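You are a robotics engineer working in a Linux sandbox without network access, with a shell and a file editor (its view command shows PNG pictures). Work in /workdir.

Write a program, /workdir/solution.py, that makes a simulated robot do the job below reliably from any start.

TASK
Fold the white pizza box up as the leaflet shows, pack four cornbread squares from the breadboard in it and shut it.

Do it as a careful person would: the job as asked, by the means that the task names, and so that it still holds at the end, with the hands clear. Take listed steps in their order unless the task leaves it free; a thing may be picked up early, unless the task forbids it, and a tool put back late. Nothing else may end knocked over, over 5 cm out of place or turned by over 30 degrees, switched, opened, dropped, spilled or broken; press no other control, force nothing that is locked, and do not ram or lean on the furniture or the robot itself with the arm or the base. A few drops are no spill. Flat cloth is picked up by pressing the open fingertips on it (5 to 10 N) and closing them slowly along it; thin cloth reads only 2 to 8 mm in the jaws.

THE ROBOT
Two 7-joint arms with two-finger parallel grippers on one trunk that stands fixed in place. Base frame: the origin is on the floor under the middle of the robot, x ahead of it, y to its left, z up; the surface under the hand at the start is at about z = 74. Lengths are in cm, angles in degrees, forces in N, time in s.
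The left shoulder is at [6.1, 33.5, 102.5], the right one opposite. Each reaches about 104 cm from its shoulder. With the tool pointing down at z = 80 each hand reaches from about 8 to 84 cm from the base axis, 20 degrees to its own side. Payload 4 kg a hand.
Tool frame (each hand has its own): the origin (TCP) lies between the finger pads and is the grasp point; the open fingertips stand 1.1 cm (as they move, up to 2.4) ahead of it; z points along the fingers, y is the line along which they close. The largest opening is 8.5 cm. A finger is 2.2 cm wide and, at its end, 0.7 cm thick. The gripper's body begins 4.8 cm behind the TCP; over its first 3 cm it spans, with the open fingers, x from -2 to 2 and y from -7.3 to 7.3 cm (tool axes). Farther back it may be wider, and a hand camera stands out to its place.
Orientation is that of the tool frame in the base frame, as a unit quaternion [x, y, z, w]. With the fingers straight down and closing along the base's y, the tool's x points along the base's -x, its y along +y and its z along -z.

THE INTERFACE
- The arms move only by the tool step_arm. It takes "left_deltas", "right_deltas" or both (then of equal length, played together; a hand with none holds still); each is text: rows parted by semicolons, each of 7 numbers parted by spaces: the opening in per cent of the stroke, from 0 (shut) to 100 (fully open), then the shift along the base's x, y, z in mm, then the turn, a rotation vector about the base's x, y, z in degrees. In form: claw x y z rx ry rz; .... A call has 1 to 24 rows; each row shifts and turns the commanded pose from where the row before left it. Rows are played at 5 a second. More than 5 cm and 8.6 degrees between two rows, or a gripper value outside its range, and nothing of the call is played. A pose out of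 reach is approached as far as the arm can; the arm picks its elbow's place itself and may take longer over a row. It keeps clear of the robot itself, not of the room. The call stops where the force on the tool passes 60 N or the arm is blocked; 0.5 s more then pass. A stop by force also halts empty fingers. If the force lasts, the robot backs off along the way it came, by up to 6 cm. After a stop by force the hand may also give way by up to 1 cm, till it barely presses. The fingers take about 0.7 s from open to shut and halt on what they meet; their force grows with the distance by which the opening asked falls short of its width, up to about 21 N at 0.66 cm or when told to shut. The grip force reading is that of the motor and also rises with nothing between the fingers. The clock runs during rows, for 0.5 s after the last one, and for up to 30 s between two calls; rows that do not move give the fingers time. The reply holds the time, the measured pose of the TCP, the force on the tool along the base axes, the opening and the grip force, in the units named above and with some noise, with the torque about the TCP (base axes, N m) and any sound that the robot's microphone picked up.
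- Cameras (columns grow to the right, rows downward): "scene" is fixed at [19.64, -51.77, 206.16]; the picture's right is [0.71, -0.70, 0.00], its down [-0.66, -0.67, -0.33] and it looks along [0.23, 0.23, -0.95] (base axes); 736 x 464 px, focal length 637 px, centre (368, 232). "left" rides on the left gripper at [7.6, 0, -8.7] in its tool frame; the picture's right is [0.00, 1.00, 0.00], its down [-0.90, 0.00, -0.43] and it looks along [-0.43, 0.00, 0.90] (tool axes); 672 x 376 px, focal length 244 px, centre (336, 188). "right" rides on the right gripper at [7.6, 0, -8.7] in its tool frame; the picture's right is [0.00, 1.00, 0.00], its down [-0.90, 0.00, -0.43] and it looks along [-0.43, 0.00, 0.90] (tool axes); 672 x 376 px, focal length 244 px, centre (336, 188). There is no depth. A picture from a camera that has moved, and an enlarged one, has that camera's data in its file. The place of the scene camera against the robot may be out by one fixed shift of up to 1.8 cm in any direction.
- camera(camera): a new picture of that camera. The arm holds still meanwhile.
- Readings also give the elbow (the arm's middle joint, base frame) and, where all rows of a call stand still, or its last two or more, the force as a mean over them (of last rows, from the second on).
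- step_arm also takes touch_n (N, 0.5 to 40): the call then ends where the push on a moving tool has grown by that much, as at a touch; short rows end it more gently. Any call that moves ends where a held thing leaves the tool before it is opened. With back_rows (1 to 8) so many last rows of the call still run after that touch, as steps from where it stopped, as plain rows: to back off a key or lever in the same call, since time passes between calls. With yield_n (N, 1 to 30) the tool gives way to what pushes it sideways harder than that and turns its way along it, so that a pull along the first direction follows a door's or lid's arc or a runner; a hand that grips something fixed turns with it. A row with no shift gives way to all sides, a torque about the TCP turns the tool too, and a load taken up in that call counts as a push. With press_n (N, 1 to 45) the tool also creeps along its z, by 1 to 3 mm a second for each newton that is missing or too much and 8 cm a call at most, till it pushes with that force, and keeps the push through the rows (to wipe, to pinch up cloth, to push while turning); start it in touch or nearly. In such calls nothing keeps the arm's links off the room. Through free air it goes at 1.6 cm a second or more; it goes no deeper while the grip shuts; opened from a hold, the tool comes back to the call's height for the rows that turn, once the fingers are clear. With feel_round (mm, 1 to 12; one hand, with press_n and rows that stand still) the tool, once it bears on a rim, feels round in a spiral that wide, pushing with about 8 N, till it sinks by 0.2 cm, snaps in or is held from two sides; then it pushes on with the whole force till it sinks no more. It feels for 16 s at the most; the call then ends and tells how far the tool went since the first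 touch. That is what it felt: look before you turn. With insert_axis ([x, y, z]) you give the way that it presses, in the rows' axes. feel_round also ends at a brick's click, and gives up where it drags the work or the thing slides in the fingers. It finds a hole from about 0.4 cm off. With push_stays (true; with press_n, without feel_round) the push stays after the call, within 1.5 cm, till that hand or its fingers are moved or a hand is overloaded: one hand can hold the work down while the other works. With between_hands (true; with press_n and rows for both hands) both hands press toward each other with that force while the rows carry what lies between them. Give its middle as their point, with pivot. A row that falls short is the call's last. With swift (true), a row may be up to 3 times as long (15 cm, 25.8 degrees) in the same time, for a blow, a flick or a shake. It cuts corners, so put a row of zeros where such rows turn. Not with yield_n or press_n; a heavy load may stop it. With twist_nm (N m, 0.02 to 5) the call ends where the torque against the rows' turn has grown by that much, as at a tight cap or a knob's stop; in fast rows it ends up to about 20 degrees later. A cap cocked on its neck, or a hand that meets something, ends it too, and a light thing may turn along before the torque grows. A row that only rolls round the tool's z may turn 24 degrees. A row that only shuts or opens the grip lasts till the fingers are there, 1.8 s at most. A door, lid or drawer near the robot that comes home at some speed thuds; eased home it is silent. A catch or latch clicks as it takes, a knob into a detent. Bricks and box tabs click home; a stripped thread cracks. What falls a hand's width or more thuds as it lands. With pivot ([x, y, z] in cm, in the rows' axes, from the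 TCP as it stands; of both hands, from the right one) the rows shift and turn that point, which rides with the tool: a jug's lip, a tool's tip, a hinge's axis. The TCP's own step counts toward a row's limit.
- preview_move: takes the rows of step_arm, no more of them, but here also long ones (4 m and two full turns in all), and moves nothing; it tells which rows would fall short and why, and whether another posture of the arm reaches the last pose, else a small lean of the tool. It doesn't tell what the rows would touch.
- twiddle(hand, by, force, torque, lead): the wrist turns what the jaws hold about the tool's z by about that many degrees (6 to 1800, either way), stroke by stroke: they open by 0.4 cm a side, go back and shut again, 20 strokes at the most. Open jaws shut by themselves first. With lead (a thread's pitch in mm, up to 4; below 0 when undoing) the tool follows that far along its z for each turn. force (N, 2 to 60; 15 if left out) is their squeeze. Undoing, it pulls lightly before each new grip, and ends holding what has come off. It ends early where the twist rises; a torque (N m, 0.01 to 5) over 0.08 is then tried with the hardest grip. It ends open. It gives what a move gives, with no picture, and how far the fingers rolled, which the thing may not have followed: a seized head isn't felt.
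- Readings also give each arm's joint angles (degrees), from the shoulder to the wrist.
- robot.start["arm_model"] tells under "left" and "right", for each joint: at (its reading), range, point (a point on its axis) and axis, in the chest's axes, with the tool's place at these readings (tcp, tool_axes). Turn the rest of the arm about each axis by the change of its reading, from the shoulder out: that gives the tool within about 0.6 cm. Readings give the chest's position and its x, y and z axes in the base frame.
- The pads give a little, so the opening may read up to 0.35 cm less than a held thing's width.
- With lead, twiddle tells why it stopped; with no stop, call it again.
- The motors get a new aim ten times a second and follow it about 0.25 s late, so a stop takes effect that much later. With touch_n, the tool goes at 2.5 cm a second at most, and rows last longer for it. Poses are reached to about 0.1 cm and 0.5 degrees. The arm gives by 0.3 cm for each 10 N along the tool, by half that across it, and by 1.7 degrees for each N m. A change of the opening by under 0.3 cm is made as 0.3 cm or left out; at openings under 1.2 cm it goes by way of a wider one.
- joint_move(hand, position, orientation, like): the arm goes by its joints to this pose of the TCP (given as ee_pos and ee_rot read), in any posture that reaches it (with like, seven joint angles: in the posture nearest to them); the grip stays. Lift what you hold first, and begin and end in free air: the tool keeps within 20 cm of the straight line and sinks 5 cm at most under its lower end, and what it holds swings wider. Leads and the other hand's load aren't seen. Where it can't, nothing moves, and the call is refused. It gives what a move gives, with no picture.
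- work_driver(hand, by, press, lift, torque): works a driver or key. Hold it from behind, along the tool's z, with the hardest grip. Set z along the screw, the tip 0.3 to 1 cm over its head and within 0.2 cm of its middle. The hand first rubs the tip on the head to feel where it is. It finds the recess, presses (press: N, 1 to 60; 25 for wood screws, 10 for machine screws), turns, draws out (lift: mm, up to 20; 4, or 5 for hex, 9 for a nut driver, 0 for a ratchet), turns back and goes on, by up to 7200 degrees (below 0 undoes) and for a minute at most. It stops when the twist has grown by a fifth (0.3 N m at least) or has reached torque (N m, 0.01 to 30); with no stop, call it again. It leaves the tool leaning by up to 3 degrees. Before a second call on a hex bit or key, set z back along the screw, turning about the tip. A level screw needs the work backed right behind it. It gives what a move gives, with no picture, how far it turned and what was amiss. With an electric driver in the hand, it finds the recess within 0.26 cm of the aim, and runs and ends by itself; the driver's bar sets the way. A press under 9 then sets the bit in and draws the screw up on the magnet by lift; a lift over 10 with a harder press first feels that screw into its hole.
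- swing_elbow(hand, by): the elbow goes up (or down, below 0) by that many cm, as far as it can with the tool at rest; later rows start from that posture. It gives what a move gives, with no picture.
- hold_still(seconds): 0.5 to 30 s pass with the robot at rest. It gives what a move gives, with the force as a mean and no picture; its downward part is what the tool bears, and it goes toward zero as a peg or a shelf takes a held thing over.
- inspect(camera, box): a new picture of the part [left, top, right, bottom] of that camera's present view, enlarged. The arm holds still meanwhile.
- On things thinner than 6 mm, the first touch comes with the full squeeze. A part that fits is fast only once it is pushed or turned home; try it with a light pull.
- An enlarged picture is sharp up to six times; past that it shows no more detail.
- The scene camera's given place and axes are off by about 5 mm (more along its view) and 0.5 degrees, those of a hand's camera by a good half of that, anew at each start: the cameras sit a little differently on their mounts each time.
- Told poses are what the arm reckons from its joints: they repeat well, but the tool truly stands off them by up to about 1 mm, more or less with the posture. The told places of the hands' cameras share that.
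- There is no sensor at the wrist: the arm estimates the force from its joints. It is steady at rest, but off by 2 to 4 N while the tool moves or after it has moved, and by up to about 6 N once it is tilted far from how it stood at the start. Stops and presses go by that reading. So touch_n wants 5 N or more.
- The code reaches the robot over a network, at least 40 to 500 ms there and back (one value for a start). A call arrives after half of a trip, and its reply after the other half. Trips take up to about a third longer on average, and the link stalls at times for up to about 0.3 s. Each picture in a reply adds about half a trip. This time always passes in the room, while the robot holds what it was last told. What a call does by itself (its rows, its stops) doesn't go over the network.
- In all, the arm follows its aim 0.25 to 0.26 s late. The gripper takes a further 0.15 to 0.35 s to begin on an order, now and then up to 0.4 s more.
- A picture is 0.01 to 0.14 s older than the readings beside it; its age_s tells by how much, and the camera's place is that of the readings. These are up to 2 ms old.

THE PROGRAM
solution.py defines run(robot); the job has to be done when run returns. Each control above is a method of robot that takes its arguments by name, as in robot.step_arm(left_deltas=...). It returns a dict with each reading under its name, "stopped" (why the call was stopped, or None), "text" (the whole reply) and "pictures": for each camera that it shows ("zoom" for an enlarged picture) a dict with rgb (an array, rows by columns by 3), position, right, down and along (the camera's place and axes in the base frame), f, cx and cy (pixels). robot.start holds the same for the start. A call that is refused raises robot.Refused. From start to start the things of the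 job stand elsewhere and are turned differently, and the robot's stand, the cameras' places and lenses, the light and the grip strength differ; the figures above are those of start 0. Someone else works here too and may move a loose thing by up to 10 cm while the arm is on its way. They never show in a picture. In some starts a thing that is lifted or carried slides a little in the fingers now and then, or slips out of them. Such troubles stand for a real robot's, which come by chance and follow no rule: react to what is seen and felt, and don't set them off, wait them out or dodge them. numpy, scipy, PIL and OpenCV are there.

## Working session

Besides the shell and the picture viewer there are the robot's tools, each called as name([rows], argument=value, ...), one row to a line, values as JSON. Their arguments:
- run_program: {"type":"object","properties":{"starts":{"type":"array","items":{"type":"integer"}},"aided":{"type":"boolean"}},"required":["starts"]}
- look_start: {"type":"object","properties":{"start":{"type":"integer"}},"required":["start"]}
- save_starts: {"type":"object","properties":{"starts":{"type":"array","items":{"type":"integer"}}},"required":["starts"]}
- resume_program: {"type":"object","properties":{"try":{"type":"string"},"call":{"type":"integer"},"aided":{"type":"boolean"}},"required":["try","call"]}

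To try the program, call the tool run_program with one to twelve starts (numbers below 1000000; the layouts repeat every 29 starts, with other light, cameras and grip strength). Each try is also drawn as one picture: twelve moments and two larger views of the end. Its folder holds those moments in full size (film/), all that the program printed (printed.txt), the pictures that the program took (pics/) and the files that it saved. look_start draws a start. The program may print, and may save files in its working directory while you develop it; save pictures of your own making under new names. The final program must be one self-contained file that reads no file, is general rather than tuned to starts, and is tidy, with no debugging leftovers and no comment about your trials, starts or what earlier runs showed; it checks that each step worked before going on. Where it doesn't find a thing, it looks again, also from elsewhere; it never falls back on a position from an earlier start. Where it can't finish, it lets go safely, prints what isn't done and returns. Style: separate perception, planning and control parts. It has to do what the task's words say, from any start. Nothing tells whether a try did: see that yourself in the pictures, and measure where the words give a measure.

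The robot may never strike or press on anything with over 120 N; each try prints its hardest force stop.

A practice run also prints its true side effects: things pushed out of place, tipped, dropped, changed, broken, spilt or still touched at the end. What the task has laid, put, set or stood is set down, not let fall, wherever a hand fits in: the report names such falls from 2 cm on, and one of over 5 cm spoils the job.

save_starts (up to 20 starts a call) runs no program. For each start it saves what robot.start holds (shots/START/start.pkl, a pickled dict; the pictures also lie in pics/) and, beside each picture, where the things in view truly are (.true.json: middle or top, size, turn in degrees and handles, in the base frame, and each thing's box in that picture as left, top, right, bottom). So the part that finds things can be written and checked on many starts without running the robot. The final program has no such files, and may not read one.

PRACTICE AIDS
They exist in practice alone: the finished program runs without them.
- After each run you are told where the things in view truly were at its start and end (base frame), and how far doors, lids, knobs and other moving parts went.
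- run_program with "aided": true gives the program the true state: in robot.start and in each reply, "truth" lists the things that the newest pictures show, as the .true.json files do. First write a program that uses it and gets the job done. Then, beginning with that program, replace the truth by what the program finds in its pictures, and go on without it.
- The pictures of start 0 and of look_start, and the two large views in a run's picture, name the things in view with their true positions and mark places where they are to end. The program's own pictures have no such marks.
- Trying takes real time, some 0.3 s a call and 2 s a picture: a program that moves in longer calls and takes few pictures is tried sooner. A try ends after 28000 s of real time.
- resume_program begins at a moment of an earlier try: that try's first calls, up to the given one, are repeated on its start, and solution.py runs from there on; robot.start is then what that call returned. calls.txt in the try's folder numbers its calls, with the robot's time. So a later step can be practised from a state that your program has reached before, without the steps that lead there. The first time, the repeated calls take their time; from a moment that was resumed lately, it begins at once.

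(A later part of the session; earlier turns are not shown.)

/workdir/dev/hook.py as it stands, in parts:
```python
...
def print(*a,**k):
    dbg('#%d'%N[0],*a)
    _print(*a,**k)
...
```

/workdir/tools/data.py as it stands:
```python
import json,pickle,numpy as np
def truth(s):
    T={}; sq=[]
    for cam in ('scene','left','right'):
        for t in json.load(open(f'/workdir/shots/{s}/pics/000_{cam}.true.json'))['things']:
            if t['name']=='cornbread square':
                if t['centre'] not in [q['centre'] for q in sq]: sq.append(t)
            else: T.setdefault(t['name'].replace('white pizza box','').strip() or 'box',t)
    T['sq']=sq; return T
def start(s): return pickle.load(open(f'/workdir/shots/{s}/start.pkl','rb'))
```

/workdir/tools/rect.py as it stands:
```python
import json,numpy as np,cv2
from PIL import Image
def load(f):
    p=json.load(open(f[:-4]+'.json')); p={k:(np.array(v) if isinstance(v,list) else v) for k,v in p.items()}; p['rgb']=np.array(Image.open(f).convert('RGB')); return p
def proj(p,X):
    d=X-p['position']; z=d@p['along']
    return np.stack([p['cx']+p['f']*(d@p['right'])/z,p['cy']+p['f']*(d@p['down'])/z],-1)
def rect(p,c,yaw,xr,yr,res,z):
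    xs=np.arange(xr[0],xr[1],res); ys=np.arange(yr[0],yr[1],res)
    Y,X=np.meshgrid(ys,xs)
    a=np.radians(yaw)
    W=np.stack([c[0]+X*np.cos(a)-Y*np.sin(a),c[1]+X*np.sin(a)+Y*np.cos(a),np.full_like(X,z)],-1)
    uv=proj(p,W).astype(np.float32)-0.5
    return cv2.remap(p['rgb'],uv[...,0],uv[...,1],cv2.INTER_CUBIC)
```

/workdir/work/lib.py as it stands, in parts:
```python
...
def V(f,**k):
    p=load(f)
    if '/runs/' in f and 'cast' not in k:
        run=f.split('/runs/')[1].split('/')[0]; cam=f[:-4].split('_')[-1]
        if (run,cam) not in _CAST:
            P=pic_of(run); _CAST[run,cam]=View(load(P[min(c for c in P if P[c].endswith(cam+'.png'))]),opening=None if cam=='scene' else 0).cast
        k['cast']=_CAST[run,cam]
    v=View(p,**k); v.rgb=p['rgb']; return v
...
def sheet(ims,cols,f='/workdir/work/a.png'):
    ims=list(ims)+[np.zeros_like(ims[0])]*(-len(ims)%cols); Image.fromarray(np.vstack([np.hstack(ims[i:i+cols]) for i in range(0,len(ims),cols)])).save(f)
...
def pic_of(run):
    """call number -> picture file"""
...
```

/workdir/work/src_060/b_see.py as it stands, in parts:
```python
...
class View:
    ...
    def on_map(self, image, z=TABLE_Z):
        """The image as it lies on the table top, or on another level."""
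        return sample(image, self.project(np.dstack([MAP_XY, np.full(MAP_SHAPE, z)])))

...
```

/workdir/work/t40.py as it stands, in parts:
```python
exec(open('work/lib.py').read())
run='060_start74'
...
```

View /workdir/work/a.png

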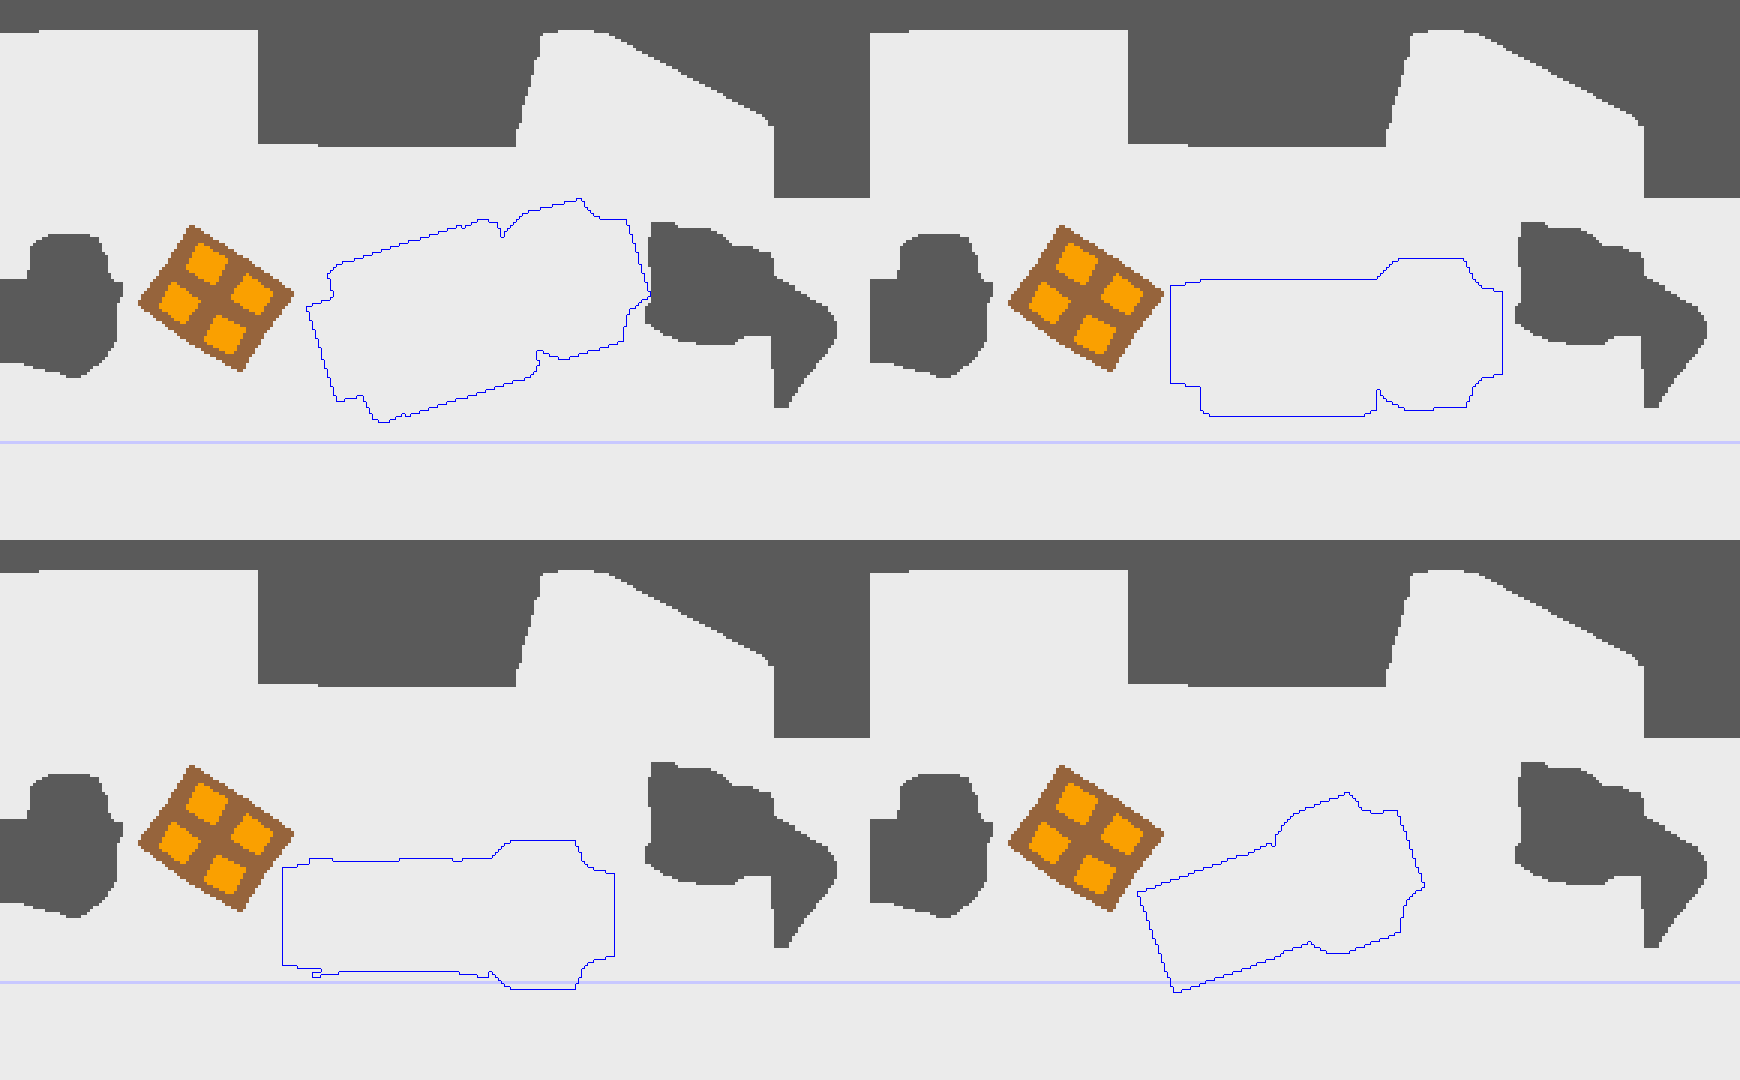

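```bash
cd /workdir && python3 - <<'E'
import json
for c in ('scene','right'):
    T=json.load(open(f'shots/16/pics/000_{c}.true.json'))
    print(type(T))
    for t in (T if isinstance(T,list) else T.get('things',T)):
        print(str(t)[:260])
    break
E
grep -i shirt runs/060_start74/log.txt | head; ls runs/060_start74/pics | head -30
```

```text
<class 'dict'>
{'name': 'white pizza box', 'centre': [51.3, -27.5, 74.1], 'size': [17.3, 18.3, 0.3], 'yaw': -163.0, 'tilt': 0, 'foot_top_z': [74.0, 74.3], 'box': [350, 144, 447, 245]}
{'name': 'cornbread square', 'centre': [54.2, 14.8, 76.5], 'size': [4.6, 5.2, 3.0], 'yaw': 143.0, 'tilt': 0, 'foot_top_z': [75.0, 78.0], 'box': [232, 278, 257, 290]}
{'name': 'white pizza box inside', 'top': [51.3, -27.7, 74.3], 'size': [14.6, 14.6], 'yaw': -163.0}
{'name': 'cornbread square', 'centre': [49.0, 7.2, 76.5], 'size': [4.6, 5.2, 3.0], 'yaw': 149.0, 'tilt': 0, 'foot_top_z': [75.0, 78.0], 'box': [280, 276, 297, 298]}
{'name': 'cornbread square', 'centre': [60.8, 10.3, 76.5], 'size': [4.6, 5.2, 3.0], 'yaw': 148.0, 'tilt': 0, 'foot_top_z': [75.0, 78.0], 'box': [232, 242, 257, 264]}
{'name': 'cornbread square', 'centre': [55.6, 2.7, 76.5], 'size': [4.6, 5.2, 3.0], 'yaw': 145.0, 'tilt': 0, 'foot_top_z': [75.0, 78.0], 'box': [273, 241, 297, 262]}
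{'name': 'white pizza box right side', 'centre': [40.6, -30.8, 74.1], 'moves': 'turns', 'axis': [-0.29, 0.96, 0.0], 'pivot': [43.0, -30.1, 74.1], 'now': 0.0, 'shut_open': [90.0, 0.0], 'box': [409, 192, 467, 257]}
{'name': 'white pizza box front wall', 'centre': [47.8, -16.4, 74.2], 'moves': 'turns', 'axis': [0.96, 0.29, 0.0], 'pivot': [48.6, -18.8, 74.1], 'now': 0.0, 'shut_open': [90.0, 0.0], 'box': [336, 202, 408, 263]}
{'name': 'white pizza box right front ear', 'centre': [37.2, -19.6, 74.1], 'handles': [[36.9, -17.3, 74.1]], 'moves': 'turns', 'axis': [0.96, 0.29, 0.0], 'pivot': [38.0, -22.4, 74.1], 'now': -0.0, 'shut_open': [90.0, 0.0], 'box': [395, 245, 425, 274]}
{'name': 'white pizza box back wall', 'centre': [54.7, -38.6, 74.2], 'moves': 'turns', 'axis': [-0.96, -0.29, 0.0], 'pivot': [54.0, -36.3, 74.1], 'now': 0.3, 'shut_open': [90.0, 0.0], 'box': [395, 128, 449, 179]}
{'name': 'white pizza box wall top', 'centre': [47.0, -13.7, 74.2], 'moves': 'turns', 'axis': [0.96, 0.29, 0.0], 'pivot': [47.1, -14.1, 74.2], 'now': 0.0, 'shut_open': [90.0, 0.0], 'box': [336, 220, 395, 264]}
{'name': 'white pizza box right back ear', 'centre': [44.1, -41.8, 74.2], 'handles': [[45.1, -43.7, 74.2]], 'moves': 'turns', 'axis': [-0.96, -0.29, 0.0], 'pivot': [43.2, -39.2, 74.1], 'now': 0.0, 'shut_open': [90.0, 0.0]}
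{'name': 'white pizza box left side', 'centre': [61.9, -24.2, 74.1], 'moves': 'turns', 'axis': [0.29, -0.96, 0.0], 'pivot': [59.5, -25.0, 74.1], 'now': 0.0, 'shut_open': [90.0, 0.0], 'box': [334, 133, 394, 201]}
{'name': 'breadboard', 'centre': [54.9, 8.7, 74.5], 'size': [15.0, 19.0, 1.0], 'yaw': 146.0, 'tilt': 0, 'foot_top_z': [74.0, 75.0], 'box': [225, 237, 308, 304]}
{'name': 'white pizza box inner wall', 'centre': [46.2, -11.1, 74.2], 'handles': [[45.7, -9.6, 74.2]], 'moves': 'turns', 'axis': [0.96, 0.29, 0.0], 'pivot': [46.9, -13.4, 74.2], 'now': 0.0, 'shut_open': [90.0, 0.0], 'box': [325, 222, 393, 279]}
{'name': 'white pizza box left front ear', 'centre': [58.4, -13.0, 74.2], 'handles': [[56.8, -11.1, 74.2]], 'moves': 'turns', 'axis': [0.96, 0.29, 0.0], 'pivot': [59.3, -15.8, 74.1], 'now': 0.0, 'shut_open': [90.0, 0.0], 'box': [323, 190, 349, 220]}
000_left.json
000_left.png
000_right.json
000_right.png
000_scene.json
000_scene.png
007_right.json
007_right.png
010_right.json
010_right.png
012_right.json
012_right.png
015_scene.json
015_scene.png
017_left.json
017_left.png
020_left.json
020_left.png
026_scene.json
026_scene.png
027_left.json
027_left.png
035_scene.json
035_scene.png
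057_right.json
057_right.png
059_right.json
059_right.png
063_scene.json
063_scene.png
```

```bash
cd /workdir && cat > work/t41.py <<'E'
exec(open('work/lib.py').read())
run='060_start74'
P=pic_of(run)
ims=[]
for c in sorted(P):
    if P[c].endswith('right.png') and c<260:
        v=V(P[c],opening=0)
        m=np.dstack([v.on_map(v.rgb[...,i]) for i in range(3)]).astype(np.uint8)
        m=m[50:150,30:130][::-1,::-1]
        m=cv2.resize(m,None,fx=3,fy=3,interpolation=cv2.INTER_CUBIC).copy()
        cv2.putText(m,str(c),(5,20),0,0.7,(255,0,0),2); ims.append(m)
print(len(ims))
sheet(ims[:18],6)
E
python3 work/t41.py
```

```text
24
```

View /workdir/work/a.png

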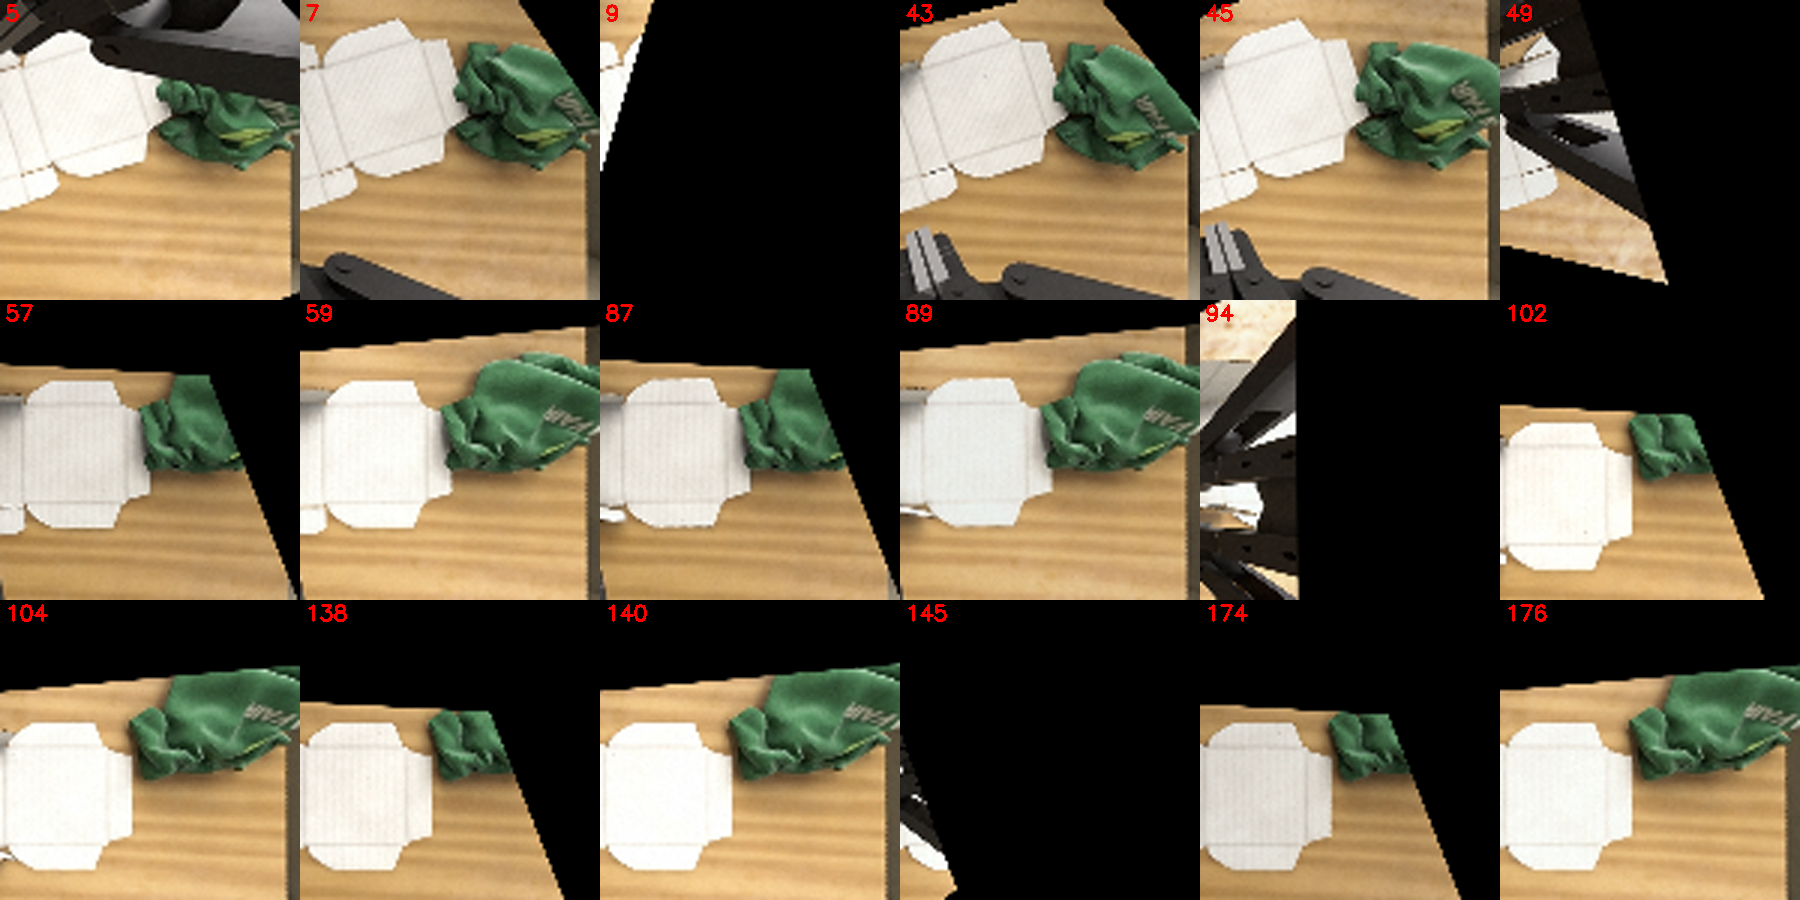

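```bash
cd /workdir && ls runs/050_start45/film runs/060_start74/film; python3 - <<'E'
from PIL import Image
import numpy as np,glob
ims=[Image.open(sorted(glob.glob(f'runs/{r}/film/*'))[-1]).convert('RGB') for r in ('050_start45','060_start74')]
print([i.size for i in ims])
im=Image.open('runs/050_start45/film.png'); print(im.size)
E
tail -5 runs/060_start74/calls.txt
```

```text
runs/050_start45/film:
00_0s.png
01_54s.png
02_106s.png
03_225s.png
04_327s.png
05_459s.png
06_598s.png
07_680s.png
08_791s.png
09_941s.png
10_1073s.png
11_1183s.png

runs/060_start74/film:
00_0s.png
01_52s.png
02_99s.png
03_206s.png
04_287s.png
05_413s.png
06_541s.png
07_611s.png
08_686s.png
09_823s.png
10_957s.png
11_1065s.png
[(640, 400), (640, 400)]
(1280, 1000)
484 1055.7 s camera
485 1059.1 s step_arm
486 1062.3 s joint_move
487 1064.5 s step_arm
488 1065.3 s step_arm
```

```bash
cd /workdir && python3 - <<'E'
from PIL import Image
ims=[Image.open(f'runs/{r}/film.png').convert('RGB').crop((0,600,1280,1000)) for r in ('050_start45','060_start74')]
o=Image.new('RGB',(1280,800)); o.paste(ims[0],(0,0)); o.paste(ims[1],(0,400)); o.save('work/a.png')
E
cat tools/res.py; cat dev/hook.py; cat mkdev mkfinal
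```

```text
import sys,glob,zlib,base64,subprocess
run,call=sys.argv[1:3]; f=glob.glob(f'/workdir/runs/{int(run):03d}_*/**/state_{call}.pkl',recursive=True)
f=[x for x in f if len(sys.argv)<4 or 'start%s/'%sys.argv[3] in x][0]
subprocess.run('./mkdev',cwd='/workdir',shell=True)
open('/workdir/solution.py','a').write('\nSTATE=%r\n'%base64.b64encode(zlib.compress(open(f,'rb').read())).decode()); print(f)
import pickle,time,traceback
SQ=[]; LAST=[]; N=[0]; TR={}; T0=time.time()
def _extra(r): return [l[:300] for l in r['text'].split('\n') if l.strip() and not l.startswith(('left_','right_','chest','time_s')) and 'joints allow' not in l]
def _note(r):
    if not r.get('truth'): return
    TR.clear(); sq=[]
    for t in r['truth']:
        n=t['name'].replace('white pizza box','').strip() or 'box'
        if n=='cornbread square': sq.append(t)
        else: TR[n]=t
    TR['sq']=sq
def _short(n): return ''.join(w[0] for w in n.split())
def angles():
    b=TR.get('box')
    sq=[(*t['centre'],round(t['yaw'])%180,round(t.get('tilt',0))) for t in TR.get('sq',[])]; new=[q for q in sq if q not in SQ]; SQ.extend(new)
    return ('(%s %s %s) '%(*b['centre'][:2],round(b['yaw'])%360) if b else '')+('SQ%s '%str(new).replace(' ','') if new else '')+' '.join(_short(n)+'=%.0f'%t['now'] for n,t in sorted(TR.items()) if 'now' in t and abs(t['now'])>1.5)
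def _pn(p):
    if isinstance(p,str): return {'front':'fw','top':'wt','inner':'iw','back':'bw','lid':'l','flap':'lf'}[p]
    return 'lr'[p[1]>0]+{'side':'s','wing':'lw','ear':'fb'[p[-1]>0]+'e'}[p[0]]
def _est(b): return '(%.1f %.1f %.0f) '%(*b.centre[:2],b.yaw%360)+' '.join('%s=%.0f'%(_pn(p),v) for p,v in sorted(b.folds.items(),key=lambda k:_pn(k[0])))
def _v(v,n): return '('+','.join('%g'%(round(x,n)+0) for x in v)+')'
def _state(s): return ' '.join('%s e%s F%s w%.2f/%.0f'%(h[0].upper(),_v(s.pose(h)[0]-s.aim[h][0],1),_v(s.force(h),0),s.pose(h)[2],s.squeeze(h)) for h in HANDS if s.aim[h][0][2]<96)+' J[%s %s]'%tuple(_v(s.reading[h+'_joint angles'],0) for h in HANDS)
LOG=open('log.txt','w')
PEND=[]
def _flush():
    while PEND: h,s,t=PEND.pop(0); _print(h,_state(s),'|',*t,file=LOG,flush=True)
def dbg(*a): _flush(); _print(*a,file=LOG,flush=True)
_print=print
def print(*a,**k):
    dbg('#%d'%N[0],*a)
    _print(*a,**k)
_call=Arms.call
def _dcall(s,name,**k):
    _flush(); r=_call(s,name,**k); N[0]+=1; _note(r); LAST[:]=[name,k,r]
    who='/'.join(f.name for f in [f for f in traceback.extract_stack()[:-1] if f.name not in ('follow','move','w','<listcomp>','<lambda>','<genexpr>','carry_out','run','grip','wait','view')][-2:])
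    if name=='camera': dbg('#%d pic %s %s'%(N[0],k['camera'],who))
    else:
        PEND.append(('#%d t=%.0f %s'%(N[0],s.reading['time_s'],who),s,[angles(),*_extra(r)]))
        if r.get('stopped') and 'held thing' not in r['stopped']: dbg('   joints',r['left_joint angles'],r['right_joint angles'])
    return r
Arms.call=_dcall
def _wrap(name,after):
    f=globals()[name]
    def w(*a,**k):
        r=f(*a,**k); after(r,*a,**k); return r
    globals()[name]=w
_wrap('wood_instead',lambda r,*a: dbg('   wood %.1f'%r))
_wrap('refit_box',lambda r,*a: dbg('   share %.2f'%r[1]))
_wrap('plan_place',lambda r,b,room,work,*a: r and dbg('   PLACE',work.__name__,_est(r)[:20]))
_wrap('plan_fold',lambda r,b,*a,**k: dbg('   FOLD',r and (r[0].panel,r[2],np.round(b.local(r[0].origin)[:2]).tolist(),np.round(b.local(tip(r[1]))[:2]).tolist(),round(np.degrees(np.arccos(-r[1][1][2,2]))))))
_wrap('find_squares',lambda r,v,*a,**k: dbg('   squares',[(*np.round(q.foot,1).tolist(),round(q.yaw%180)) for q in r],'true',[(*t['centre'],round(t['yaw']%180)) for t in TR.get('sq',[])]))
JOB=[]
def _save():
    j=JOB[0]; e=j.eyes
    pickle.dump(dict(errors=e.errors,casts=e.casts,box=(*e.box.centre[:2],e.box.yaw,e.box.folds),layers=[(d.astype(np.float16),z) for d,z in e.room.layers],squares=[(*q.foot,q.yaw) for q in e.squares],
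        packed=[(*q.foot,q.yaw) for q in j.packed],job={k:v for k,v in vars(j).items() if isinstance(v,(bool,int,float))},aim=j.arms.aim),open('state_%d.pkl'%N[0],'wb'))
def _method(cls,name,after):
    f=getattr(cls,name)
    def w(s,*a,**k):
        r=f(s,*a,**k); after(s); return r
    setattr(cls,name,w)
def _seen(e):
    dbg('#%d SEEN t=%.0f %s\n     TRUE %s'%(N[0],e.arms.reading['time_s'],_est(e.box),angles())); _save()
_method(Eyes,'find_box',_seen); _method(Eyes,'survey',_seen)
def run(robot):
    j=Job(robot); JOB.append(j); _note(robot.start)
    if 'STATE' in globals():
        import base64,zlib
        d=pickle.loads(zlib.decompress(base64.b64decode(STATE))); e=j.eyes
        e.errors=d['errors']; e.casts=d.get('casts',{}); e.box=Box(*d['box']); e.room=Room.__new__(Room); e.room.layers=[(a.astype(np.float32),z) for a,z in d['layers']]
        e.squares=[Square(*q) for q in d['squares']]; j.packed=[Square(*q) for q in d['packed']]; vars(j).update(d['job']); e.survey=lambda:None
        for h in HANDS: j.arms.aim[h]=opened(j.arms.aim[h],d['aim'][h][2])
    j.run(); print('END t=%.0f calls=%d real=%.0f'%(j.arms.reading['time_s'],N[0],time.time()-T0))
#!/bin/sh
cd /workdir; ./mk src/a_geom.py src/b_see.py src/c_plan.py src/d_ctrl.py src/e_job.py dev/hook.py
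#!/bin/sh
cd /workdir; ./mk src/a_geom.py src/b_see.py src/c_plan.py src/d_ctrl.py src/e_job.py
```

View /workdir/work/a.png

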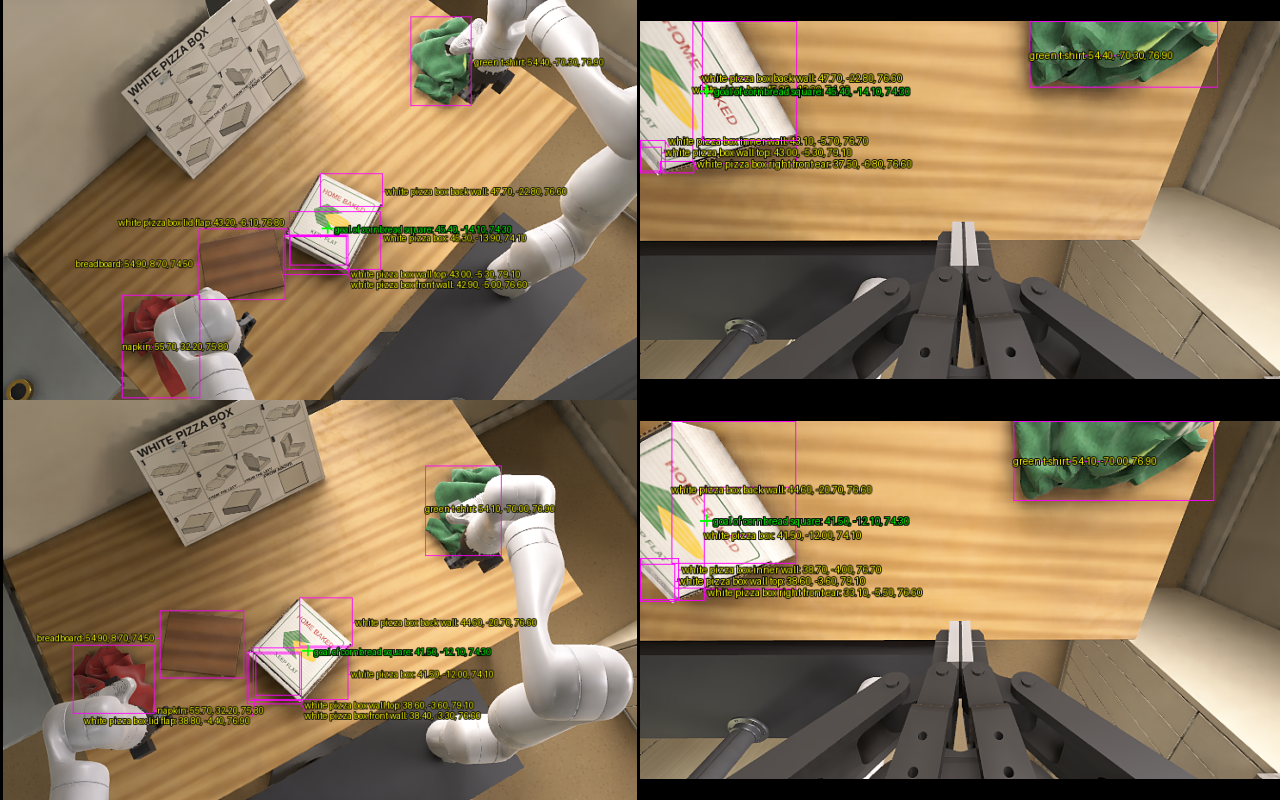

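```bash
cd /workdir && cat mk && ./mkfinal && wc solution.py && head -20 solution.py && tail -5 solution.py && python3 -c "import ast;ast.parse(open('solution.py').read())" && grep -n "truth\|open(" solution.py
```

```text
#!/bin/bash
cd /workdir; cat "$@" > solution.py
 1730 10164 85504 solution.py
import itertools
import re

import cv2
import numpy as np
from scipy.optimize import least_squares
from scipy.spatial.transform import Rotation


class Trouble(Exception):
    """A step did not go as it should."""


class OutOfReach(Trouble):
    """An arm could not go where it was sent."""


# ======================================================================================
# Geometry: lengths in cm, angles in degrees
# ======================================================================================
        self.arms.move("left", [raised(self.arms.aim["left"], 6)], 1.5)


def run(robot):
    Job(robot).run()
```

```bash
cd /workdir && python3 - <<'E'
p='src/a_geom.py'; s=open(p).read()
doc='''"""Folds a pizza box from its flat blank, packs four cornbread squares in it and shuts it.

Geometry describes the box and the squares, perception fits them to the pictures, planning gives
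the poses of the hands, and control plays these and checks each step before it goes on.
"""
'''
if not s.startswith('"""'): open(p,'w').write(doc+s)
E
./mkfinal && python3 -c "import solution" && head -8 solution.py && cp solution.py work/final_061.py
```

```text
"""Folds a pizza box from its flat blank, packs four cornbread squares in it and shuts it.

Geometry describes the box and the squares, perception fits them to the pictures, planning gives
the poses of the hands, and control plays these and checks each step before it goes on.
"""
import itertools
import re
```

run_program(starts=[80,81,82,83,84,85,86,87,88,89,90,91], aided=false)

```text
start 80: the program ran to its end; ended at 1091 s after 469 calls; force stops 0; side effects: none; picture: runs/061_start80/film.png
truly, at the start (base frame, cm): white pizza box middle [68.2, -9.1, 74.1], turned 157.0 degrees; cornbread square middle [67.2, 15.9, 76.5], turned -92.0 degrees; white pizza box inside top [68.2, -9.2, 74.3], turned 157.0 degrees; cornbread square middle [67.0, 23.9, 76.5], turned -87.0 degrees; cornbread square middle [76.2, 24.0, 76.5], turned -90.0 degrees; cornbread square middle [76.4, 16.1, 76.5], turned -86.0 degrees; napkin middle [65.7, 37.2, 75.8], its own corners [[69.8, 39.4, 74.1], [75.3, 33.4, 74.1], [67.2, 28.4, 74.1], [54.6, 46.0, 74.1]], 29% lying open; white pizza box right lid wing middle [49.8, -26.3, 74.1], turned to 0.0 degrees (shut 90.0, open 0.0); white pizza box right back ear middle [53.5, -15.3, 74.1], turned to 0.0 degrees (shut 90.0, open 0.0); white pizza box lid middle [59.2, -30.0, 74.1], turned to 0.0 degrees (shut 90.0, open 0.0); white pizza box back wall middle [63.6, -19.8, 74.1], turned to -0.0 degrees (shut 90.0, open 0.0); breadboard middle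 [71.7, 20.0, 74.5], turned -89.0 degrees; white pizza box right side middle [58.0, -4.7, 74.1], turned to 0.0 degrees (shut 90.0, open 0.0); white pizza box lid flap middle [55.0, -39.7, 74.1], turned to 0.0 degrees (shut 90.0, open 0.0); white pizza box left lid wing middle [68.4, -34.3, 74.1], turned to 0.0 degrees (shut 90.0, open 0.0); white pizza box left back ear middle [73.8, -24.1, 74.1], turned to 0.0 degrees (shut 90.0, open 0.0)
truly, at the end (base frame, cm): white pizza box middle [48.5, -19.2, 74.1], turned 179.0 degrees; cornbread square middle [52.1, -22.3, 75.8], turned 178.0 degrees; white pizza box inside top [48.5, -19.3, 74.3], turned 179.0 degrees; cornbread square middle [45.2, -22.1, 75.8], turned 179.0 degrees; cornbread square middle [52.2, -15.9, 75.8], turned 178.0 degrees; cornbread square middle [45.3, -15.6, 75.8], turned 178.0 degrees; white pizza box right back ear middle [42.4, -27.9, 76.6], turned to 89.4 degrees (shut 90.0, open 0.0); white pizza box back wall middle [48.3, -28.4, 76.6], turned to 87.5 degrees (shut 90.0, open 0.0); white pizza box left back ear middle [54.2, -28.2, 76.6], turned to 89.4 degrees (shut 90.0, open 0.0); white pizza box lid middle [48.5, -19.9, 78.9], turned to 93.4 degrees (shut 90.0, open 0.0); white pizza box right lid wing middle [40.5, -19.4, 77.0], turned to 94.2 degrees (shut 90.0, open 0.0); white pizza box right side middle [39.9, -19.0, 76.6], turned to 89.4 degrees (shut 90.0, open 0.0); white pizza box wall top middle [48.8, -10.3, 79.1], turned to 87.6 degrees (shut 90.0, open 0.0); napkin middle [65.7, 37.2, 75.8], its own corners [[69.8, 39.4, 74.1], [75.3, 33.4, 74.1], [67.2, 28.4, 74.1], [54.6, 46.0, 74.1]], 29% lying open; white pizza box front wall middle [48.8, -10.0, 76.6], turned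 to 89.4 degrees (shut 90.0, open 0.0); white pizza box inner wall middle [48.8, -10.7, 76.7], turned to 91.6 degrees (shut 90.0, open 0.0)
truly, parts that move: white pizza box right lid wing turns from 90 (shut) to 0 (open) degrees: 0 at the start, 0 to 160.5 on the way, 94.2 at the end; white pizza box right back ear turns from 90 (shut) to 0 (open) degrees: 0 at the start, -23 to 141.6 on the way, 89.4 at the end; white pizza box lid turns from 90 (shut) to 0 (open) degrees: 0 at the start, -0.2 to 93.4 on the way, 93.4 at the end; white pizza box back wall turns from 90 (shut) to 0 (open) degrees: -0 at the start, -0.4 to 90.5 on the way, 87.5 at the end; white pizza box right side turns from 90 (shut) to 0 (open) degrees: 0 at the start, 0 to 144.4 on the way, 89.4 at the end; white pizza box lid flap turns from 90 (shut) to 0 (open) degrees: 0 at the start, 0 to 109.1 on the way, 86.3 at the end; white pizza box left lid wing turns from 90 (shut) to 0 (open) degrees: 0 at the start, 0 to 160 on the way, 93.8 at the end; white pizza box left back ear turns from 90 (shut) to 0 (open) degrees: 0 at the start, -18.8 to 142.3 on the way, 89.4 at the end

start 81: the program ran to its end; ended at 1165 s after 527 calls; force stops 0; side effects: none; picture: runs/061_start81/film.png
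truly, at the start (base frame, cm): white pizza box middle [68.1, -28.3, 74.1], turned 168.0 degrees; cornbread square middle [73.9, 9.4, 76.5], turned -109.0 degrees; white pizza box inside top [68.1, -28.5, 74.3], turned 168.0 degrees; cornbread square middle [65.2, 12.3, 76.5], turned -106.0 degrees; cornbread square middle [62.7, 4.6, 76.5], turned -111.0 degrees; cornbread square middle [71.4, 1.8, 76.5], turned -105.0 degrees; white pizza box right side middle [57.3, -26.0, 74.1], turned to 0.0 degrees (shut 90.0, open 0.0); white pizza box right front ear middle [59.8, -14.5, 74.1], turned to -0.0 degrees (shut 90.0, open 0.0); white pizza box right back ear middle [54.8, -37.3, 74.1], turned to 0.0 degrees (shut 90.0, open 0.0); white pizza box front wall middle [70.6, -17.0, 74.1], turned to -0.0 degrees (shut 90.0, open 0.0); napkin middle [60.7, 27.2, 75.8], its own corners [[64.8, 29.4, 74.1], [70.3, 23.4, 74.1], [62.2, 18.4, 74.1], [49.6, 36.0, 74.1]], 29% lying open; white pizza box wall top middle [71.2, -14.3, 74.1], turned to -0.0 degrees (shut 90.0, open 0.0); white pizza box back wall middle [65.7, -39.7, 74.1], turned to -0.0 degrees (shut 90.0, open 0.0); white pizza box inner wall middle [71.8, -11.6, 74.1], turned to -0.0 degrees (shut 90.0, open 0.0); breadboard middle [68.3, 7.0, 74.5], turned -108.0 degrees; white pizza box right lid wing middle [53.3, -48.7, 74.1], turned to 0.0 degrees (shut 90.0, open 0.0)
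truly, at the end (base frame, cm): white pizza box middle [47.4, -15.4, 74.1], turned -176.0 degrees; cornbread square middle [50.9, -18.6, 75.8], turned -176.0 degrees; white pizza box inside top [47.4, -15.5, 74.3], turned -176.0 degrees; cornbread square middle [44.2, -18.9, 75.8], turned -176.0 degrees; cornbread square middle [50.4, -12.0, 75.8], turned -176.0 degrees; cornbread square middle [43.7, -12.6, 75.8], turned -176.0 degrees; napkin middle [60.7, 27.2, 75.8], its own corners [[64.8, 29.4, 74.1], [70.3, 23.4, 74.1], [62.2, 18.4, 74.1], [49.6, 36.0, 74.1]], 29% lying open; white pizza box right back ear middle [42.1, -24.6, 76.6], turned to 89.4 degrees (shut 90.0, open 0.0); white pizza box back wall middle [48.1, -24.6, 76.6], turned to 87.5 degrees (shut 90.0, open 0.0); white pizza box wall top middle [46.8, -6.5, 79.1], turned to 85.3 degrees (shut 90.0, open 0.0); white pizza box front wall middle [46.7, -6.2, 76.6], turned to 89.4 degrees (shut 90.0, open 0.0); white pizza box inner wall middle [46.8, -6.9, 76.7], turned to 93.9 degrees (shut 90.0, open 0.0); white pizza box left back ear middle [53.9, -23.8, 76.6], turned to 89.5 degrees (shut 90.0, open 0.0); white pizza box right lid wing middle [39.4, -16.3, 77.0], turned to 93.7 degrees (shut 90.0, open 0.0); white pizza box lid middle [47.4, -16.1, 78.9], turned to 93.3 degrees (shut 90.0, open 0.0); white pizza box right side middle [38.7, -16.0, 76.6], turned to 89.4 degrees (shut 90.0, open 0.0)
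truly, parts that move: white pizza box right side turns from 90 (shut) to 0 (open) degrees: 0 at the start, 0 to 145 on the way, 89.4 at the end; white pizza box right front ear turns from 90 (shut) to 0 (open) degrees: -0 at the start, -24.4 to 142 on the way, 89.6 at the end; white pizza box right back ear turns from 90 (shut) to 0 (open) degrees: 0 at the start, -24.4 to 142.1 on the way, 89.4 at the end; white pizza box front wall turns from 90 (shut) to 0 (open) degrees: -0 at the start, -0 to 90.5 on the way, 89.4 at the end; white pizza box wall top turns from 90 (shut) to 0 (open) degrees: -0 at the start, -0 to 87 on the way, 85.3 at the end; white pizza box back wall turns from 90 (shut) to 0 (open) degrees: -0 at the start, -0.5 to 90.5 on the way, 87.5 at the end; white pizza box inner wall turns from 90 (shut) to 0 (open) degrees: -0 at the start, -0 to 123.4 on the way, 93.9 at the end; white pizza box right lid wing turns from 90 (shut) to 0 (open) degrees: 0 at the start, 0 to 159.4 on the way, 93.7 at the end

start 82: the program ran to its end; ended at 1589 s after 625 calls; force stops 0; side effects: none; picture: runs/061_start82/film.png
truly, at the start (base frame, cm): white pizza box middle [70.0, -28.9, 74.1], turned 146.0 degrees; cornbread square middle [70.5, 5.0, 76.5], turned 80.0 degrees; white pizza box inside top [69.9, -29.1, 74.3], turned 146.0 degrees; cornbread square middle [60.4, -1.8, 76.5], turned 82.0 degrees; cornbread square middle [61.3, 6.1, 76.5], turned 86.0 degrees; cornbread square middle [69.6, -2.9, 76.5], turned 85.0 degrees; white pizza box right back ear middle [54.3, -32.4, 74.1], turned to 0.0 degrees (shut 90.0, open 0.0); white pizza box right side middle [60.8, -22.7, 74.1], turned to 0.0 degrees (shut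 90.0, open 0.0); breadboard middle [65.5, 1.6, 74.5], turned 83.0 degrees; napkin middle [65.7, 22.2, 75.8], its own corners [[69.8, 24.4, 74.1], [75.3, 18.4, 74.1], [67.2, 13.4, 74.1], [54.6, 31.0, 74.1]], 29% lying open; white pizza box right lid wing middle [48.7, -42.4, 74.1], turned to 0.0 degrees (shut 90.0, open 0.0); white pizza box back wall middle [63.5, -38.6, 74.1], turned to -0.0 degrees (shut 90.0, open 0.0); white pizza box right front ear middle [67.3, -13.0, 74.1], turned to -0.0 degrees (shut 90.0, open 0.0); white pizza box lid middle [57.3, -47.8, 74.1], turned to 0.0 degrees (shut 90.0, open 0.0); white pizza box front wall middle [76.5, -19.3, 74.1], turned to -0.0 degrees (shut 90.0, open 0.0); white pizza box wall top middle [78.0, -17.0, 74.1], turned to -0.0 degrees (shut 90.0, open 0.0)
truly, at the end (base frame, cm): white pizza box middle [48.1, -20.5, 74.1], turned 179.0 degrees; cornbread square middle [51.8, -24.4, 75.8], turned -1.0 degrees; white pizza box inside top [48.0, -20.7, 74.3], turned 179.0 degrees; cornbread square middle [44.9, -24.3, 75.8], turned 0.0 degrees; cornbread square middle [51.8, -17.9, 75.8], turned 0.0 degrees; cornbread square middle [45.0, -17.8, 75.8], turned -1.0 degrees; white pizza box right back ear middle [42.0, -29.3, 76.6], turned to 89.4 degrees (shut 90.0, open 0.0); white pizza box back wall middle [47.9, -29.8, 76.6], turned to 87.5 degrees (shut 90.0, open 0.0); white pizza box left back ear middle [53.9, -29.5, 76.6], turned to 89.4 degrees (shut 90.0, open 0.0); white pizza box lid middle [48.0, -21.2, 78.9], turned to 93.2 degrees (shut 90.0, open 0.0); napkin middle [65.7, 22.2, 75.8], its own corners [[69.8, 24.4, 74.1], [75.3, 18.4, 74.1], [67.2, 13.4, 74.1], [54.6, 31.0, 74.1]], 29% lying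 open; white pizza box right lid wing middle [39.9, -20.8, 77.0], turned to 93.0 degrees (shut 90.0, open 0.0); white pizza box right side middle [39.4, -20.4, 76.6], turned to 89.4 degrees (shut 90.0, open 0.0); white pizza box wall top middle [48.2, -11.7, 79.1], turned to 87.1 degrees (shut 90.0, open 0.0); white pizza box left side middle [56.7, -20.6, 76.6], turned to 89.4 degrees (shut 90.0, open 0.0); white pizza box front wall middle [48.2, -11.3, 76.6], turned to 89.4 degrees (shut 90.0, open 0.0)
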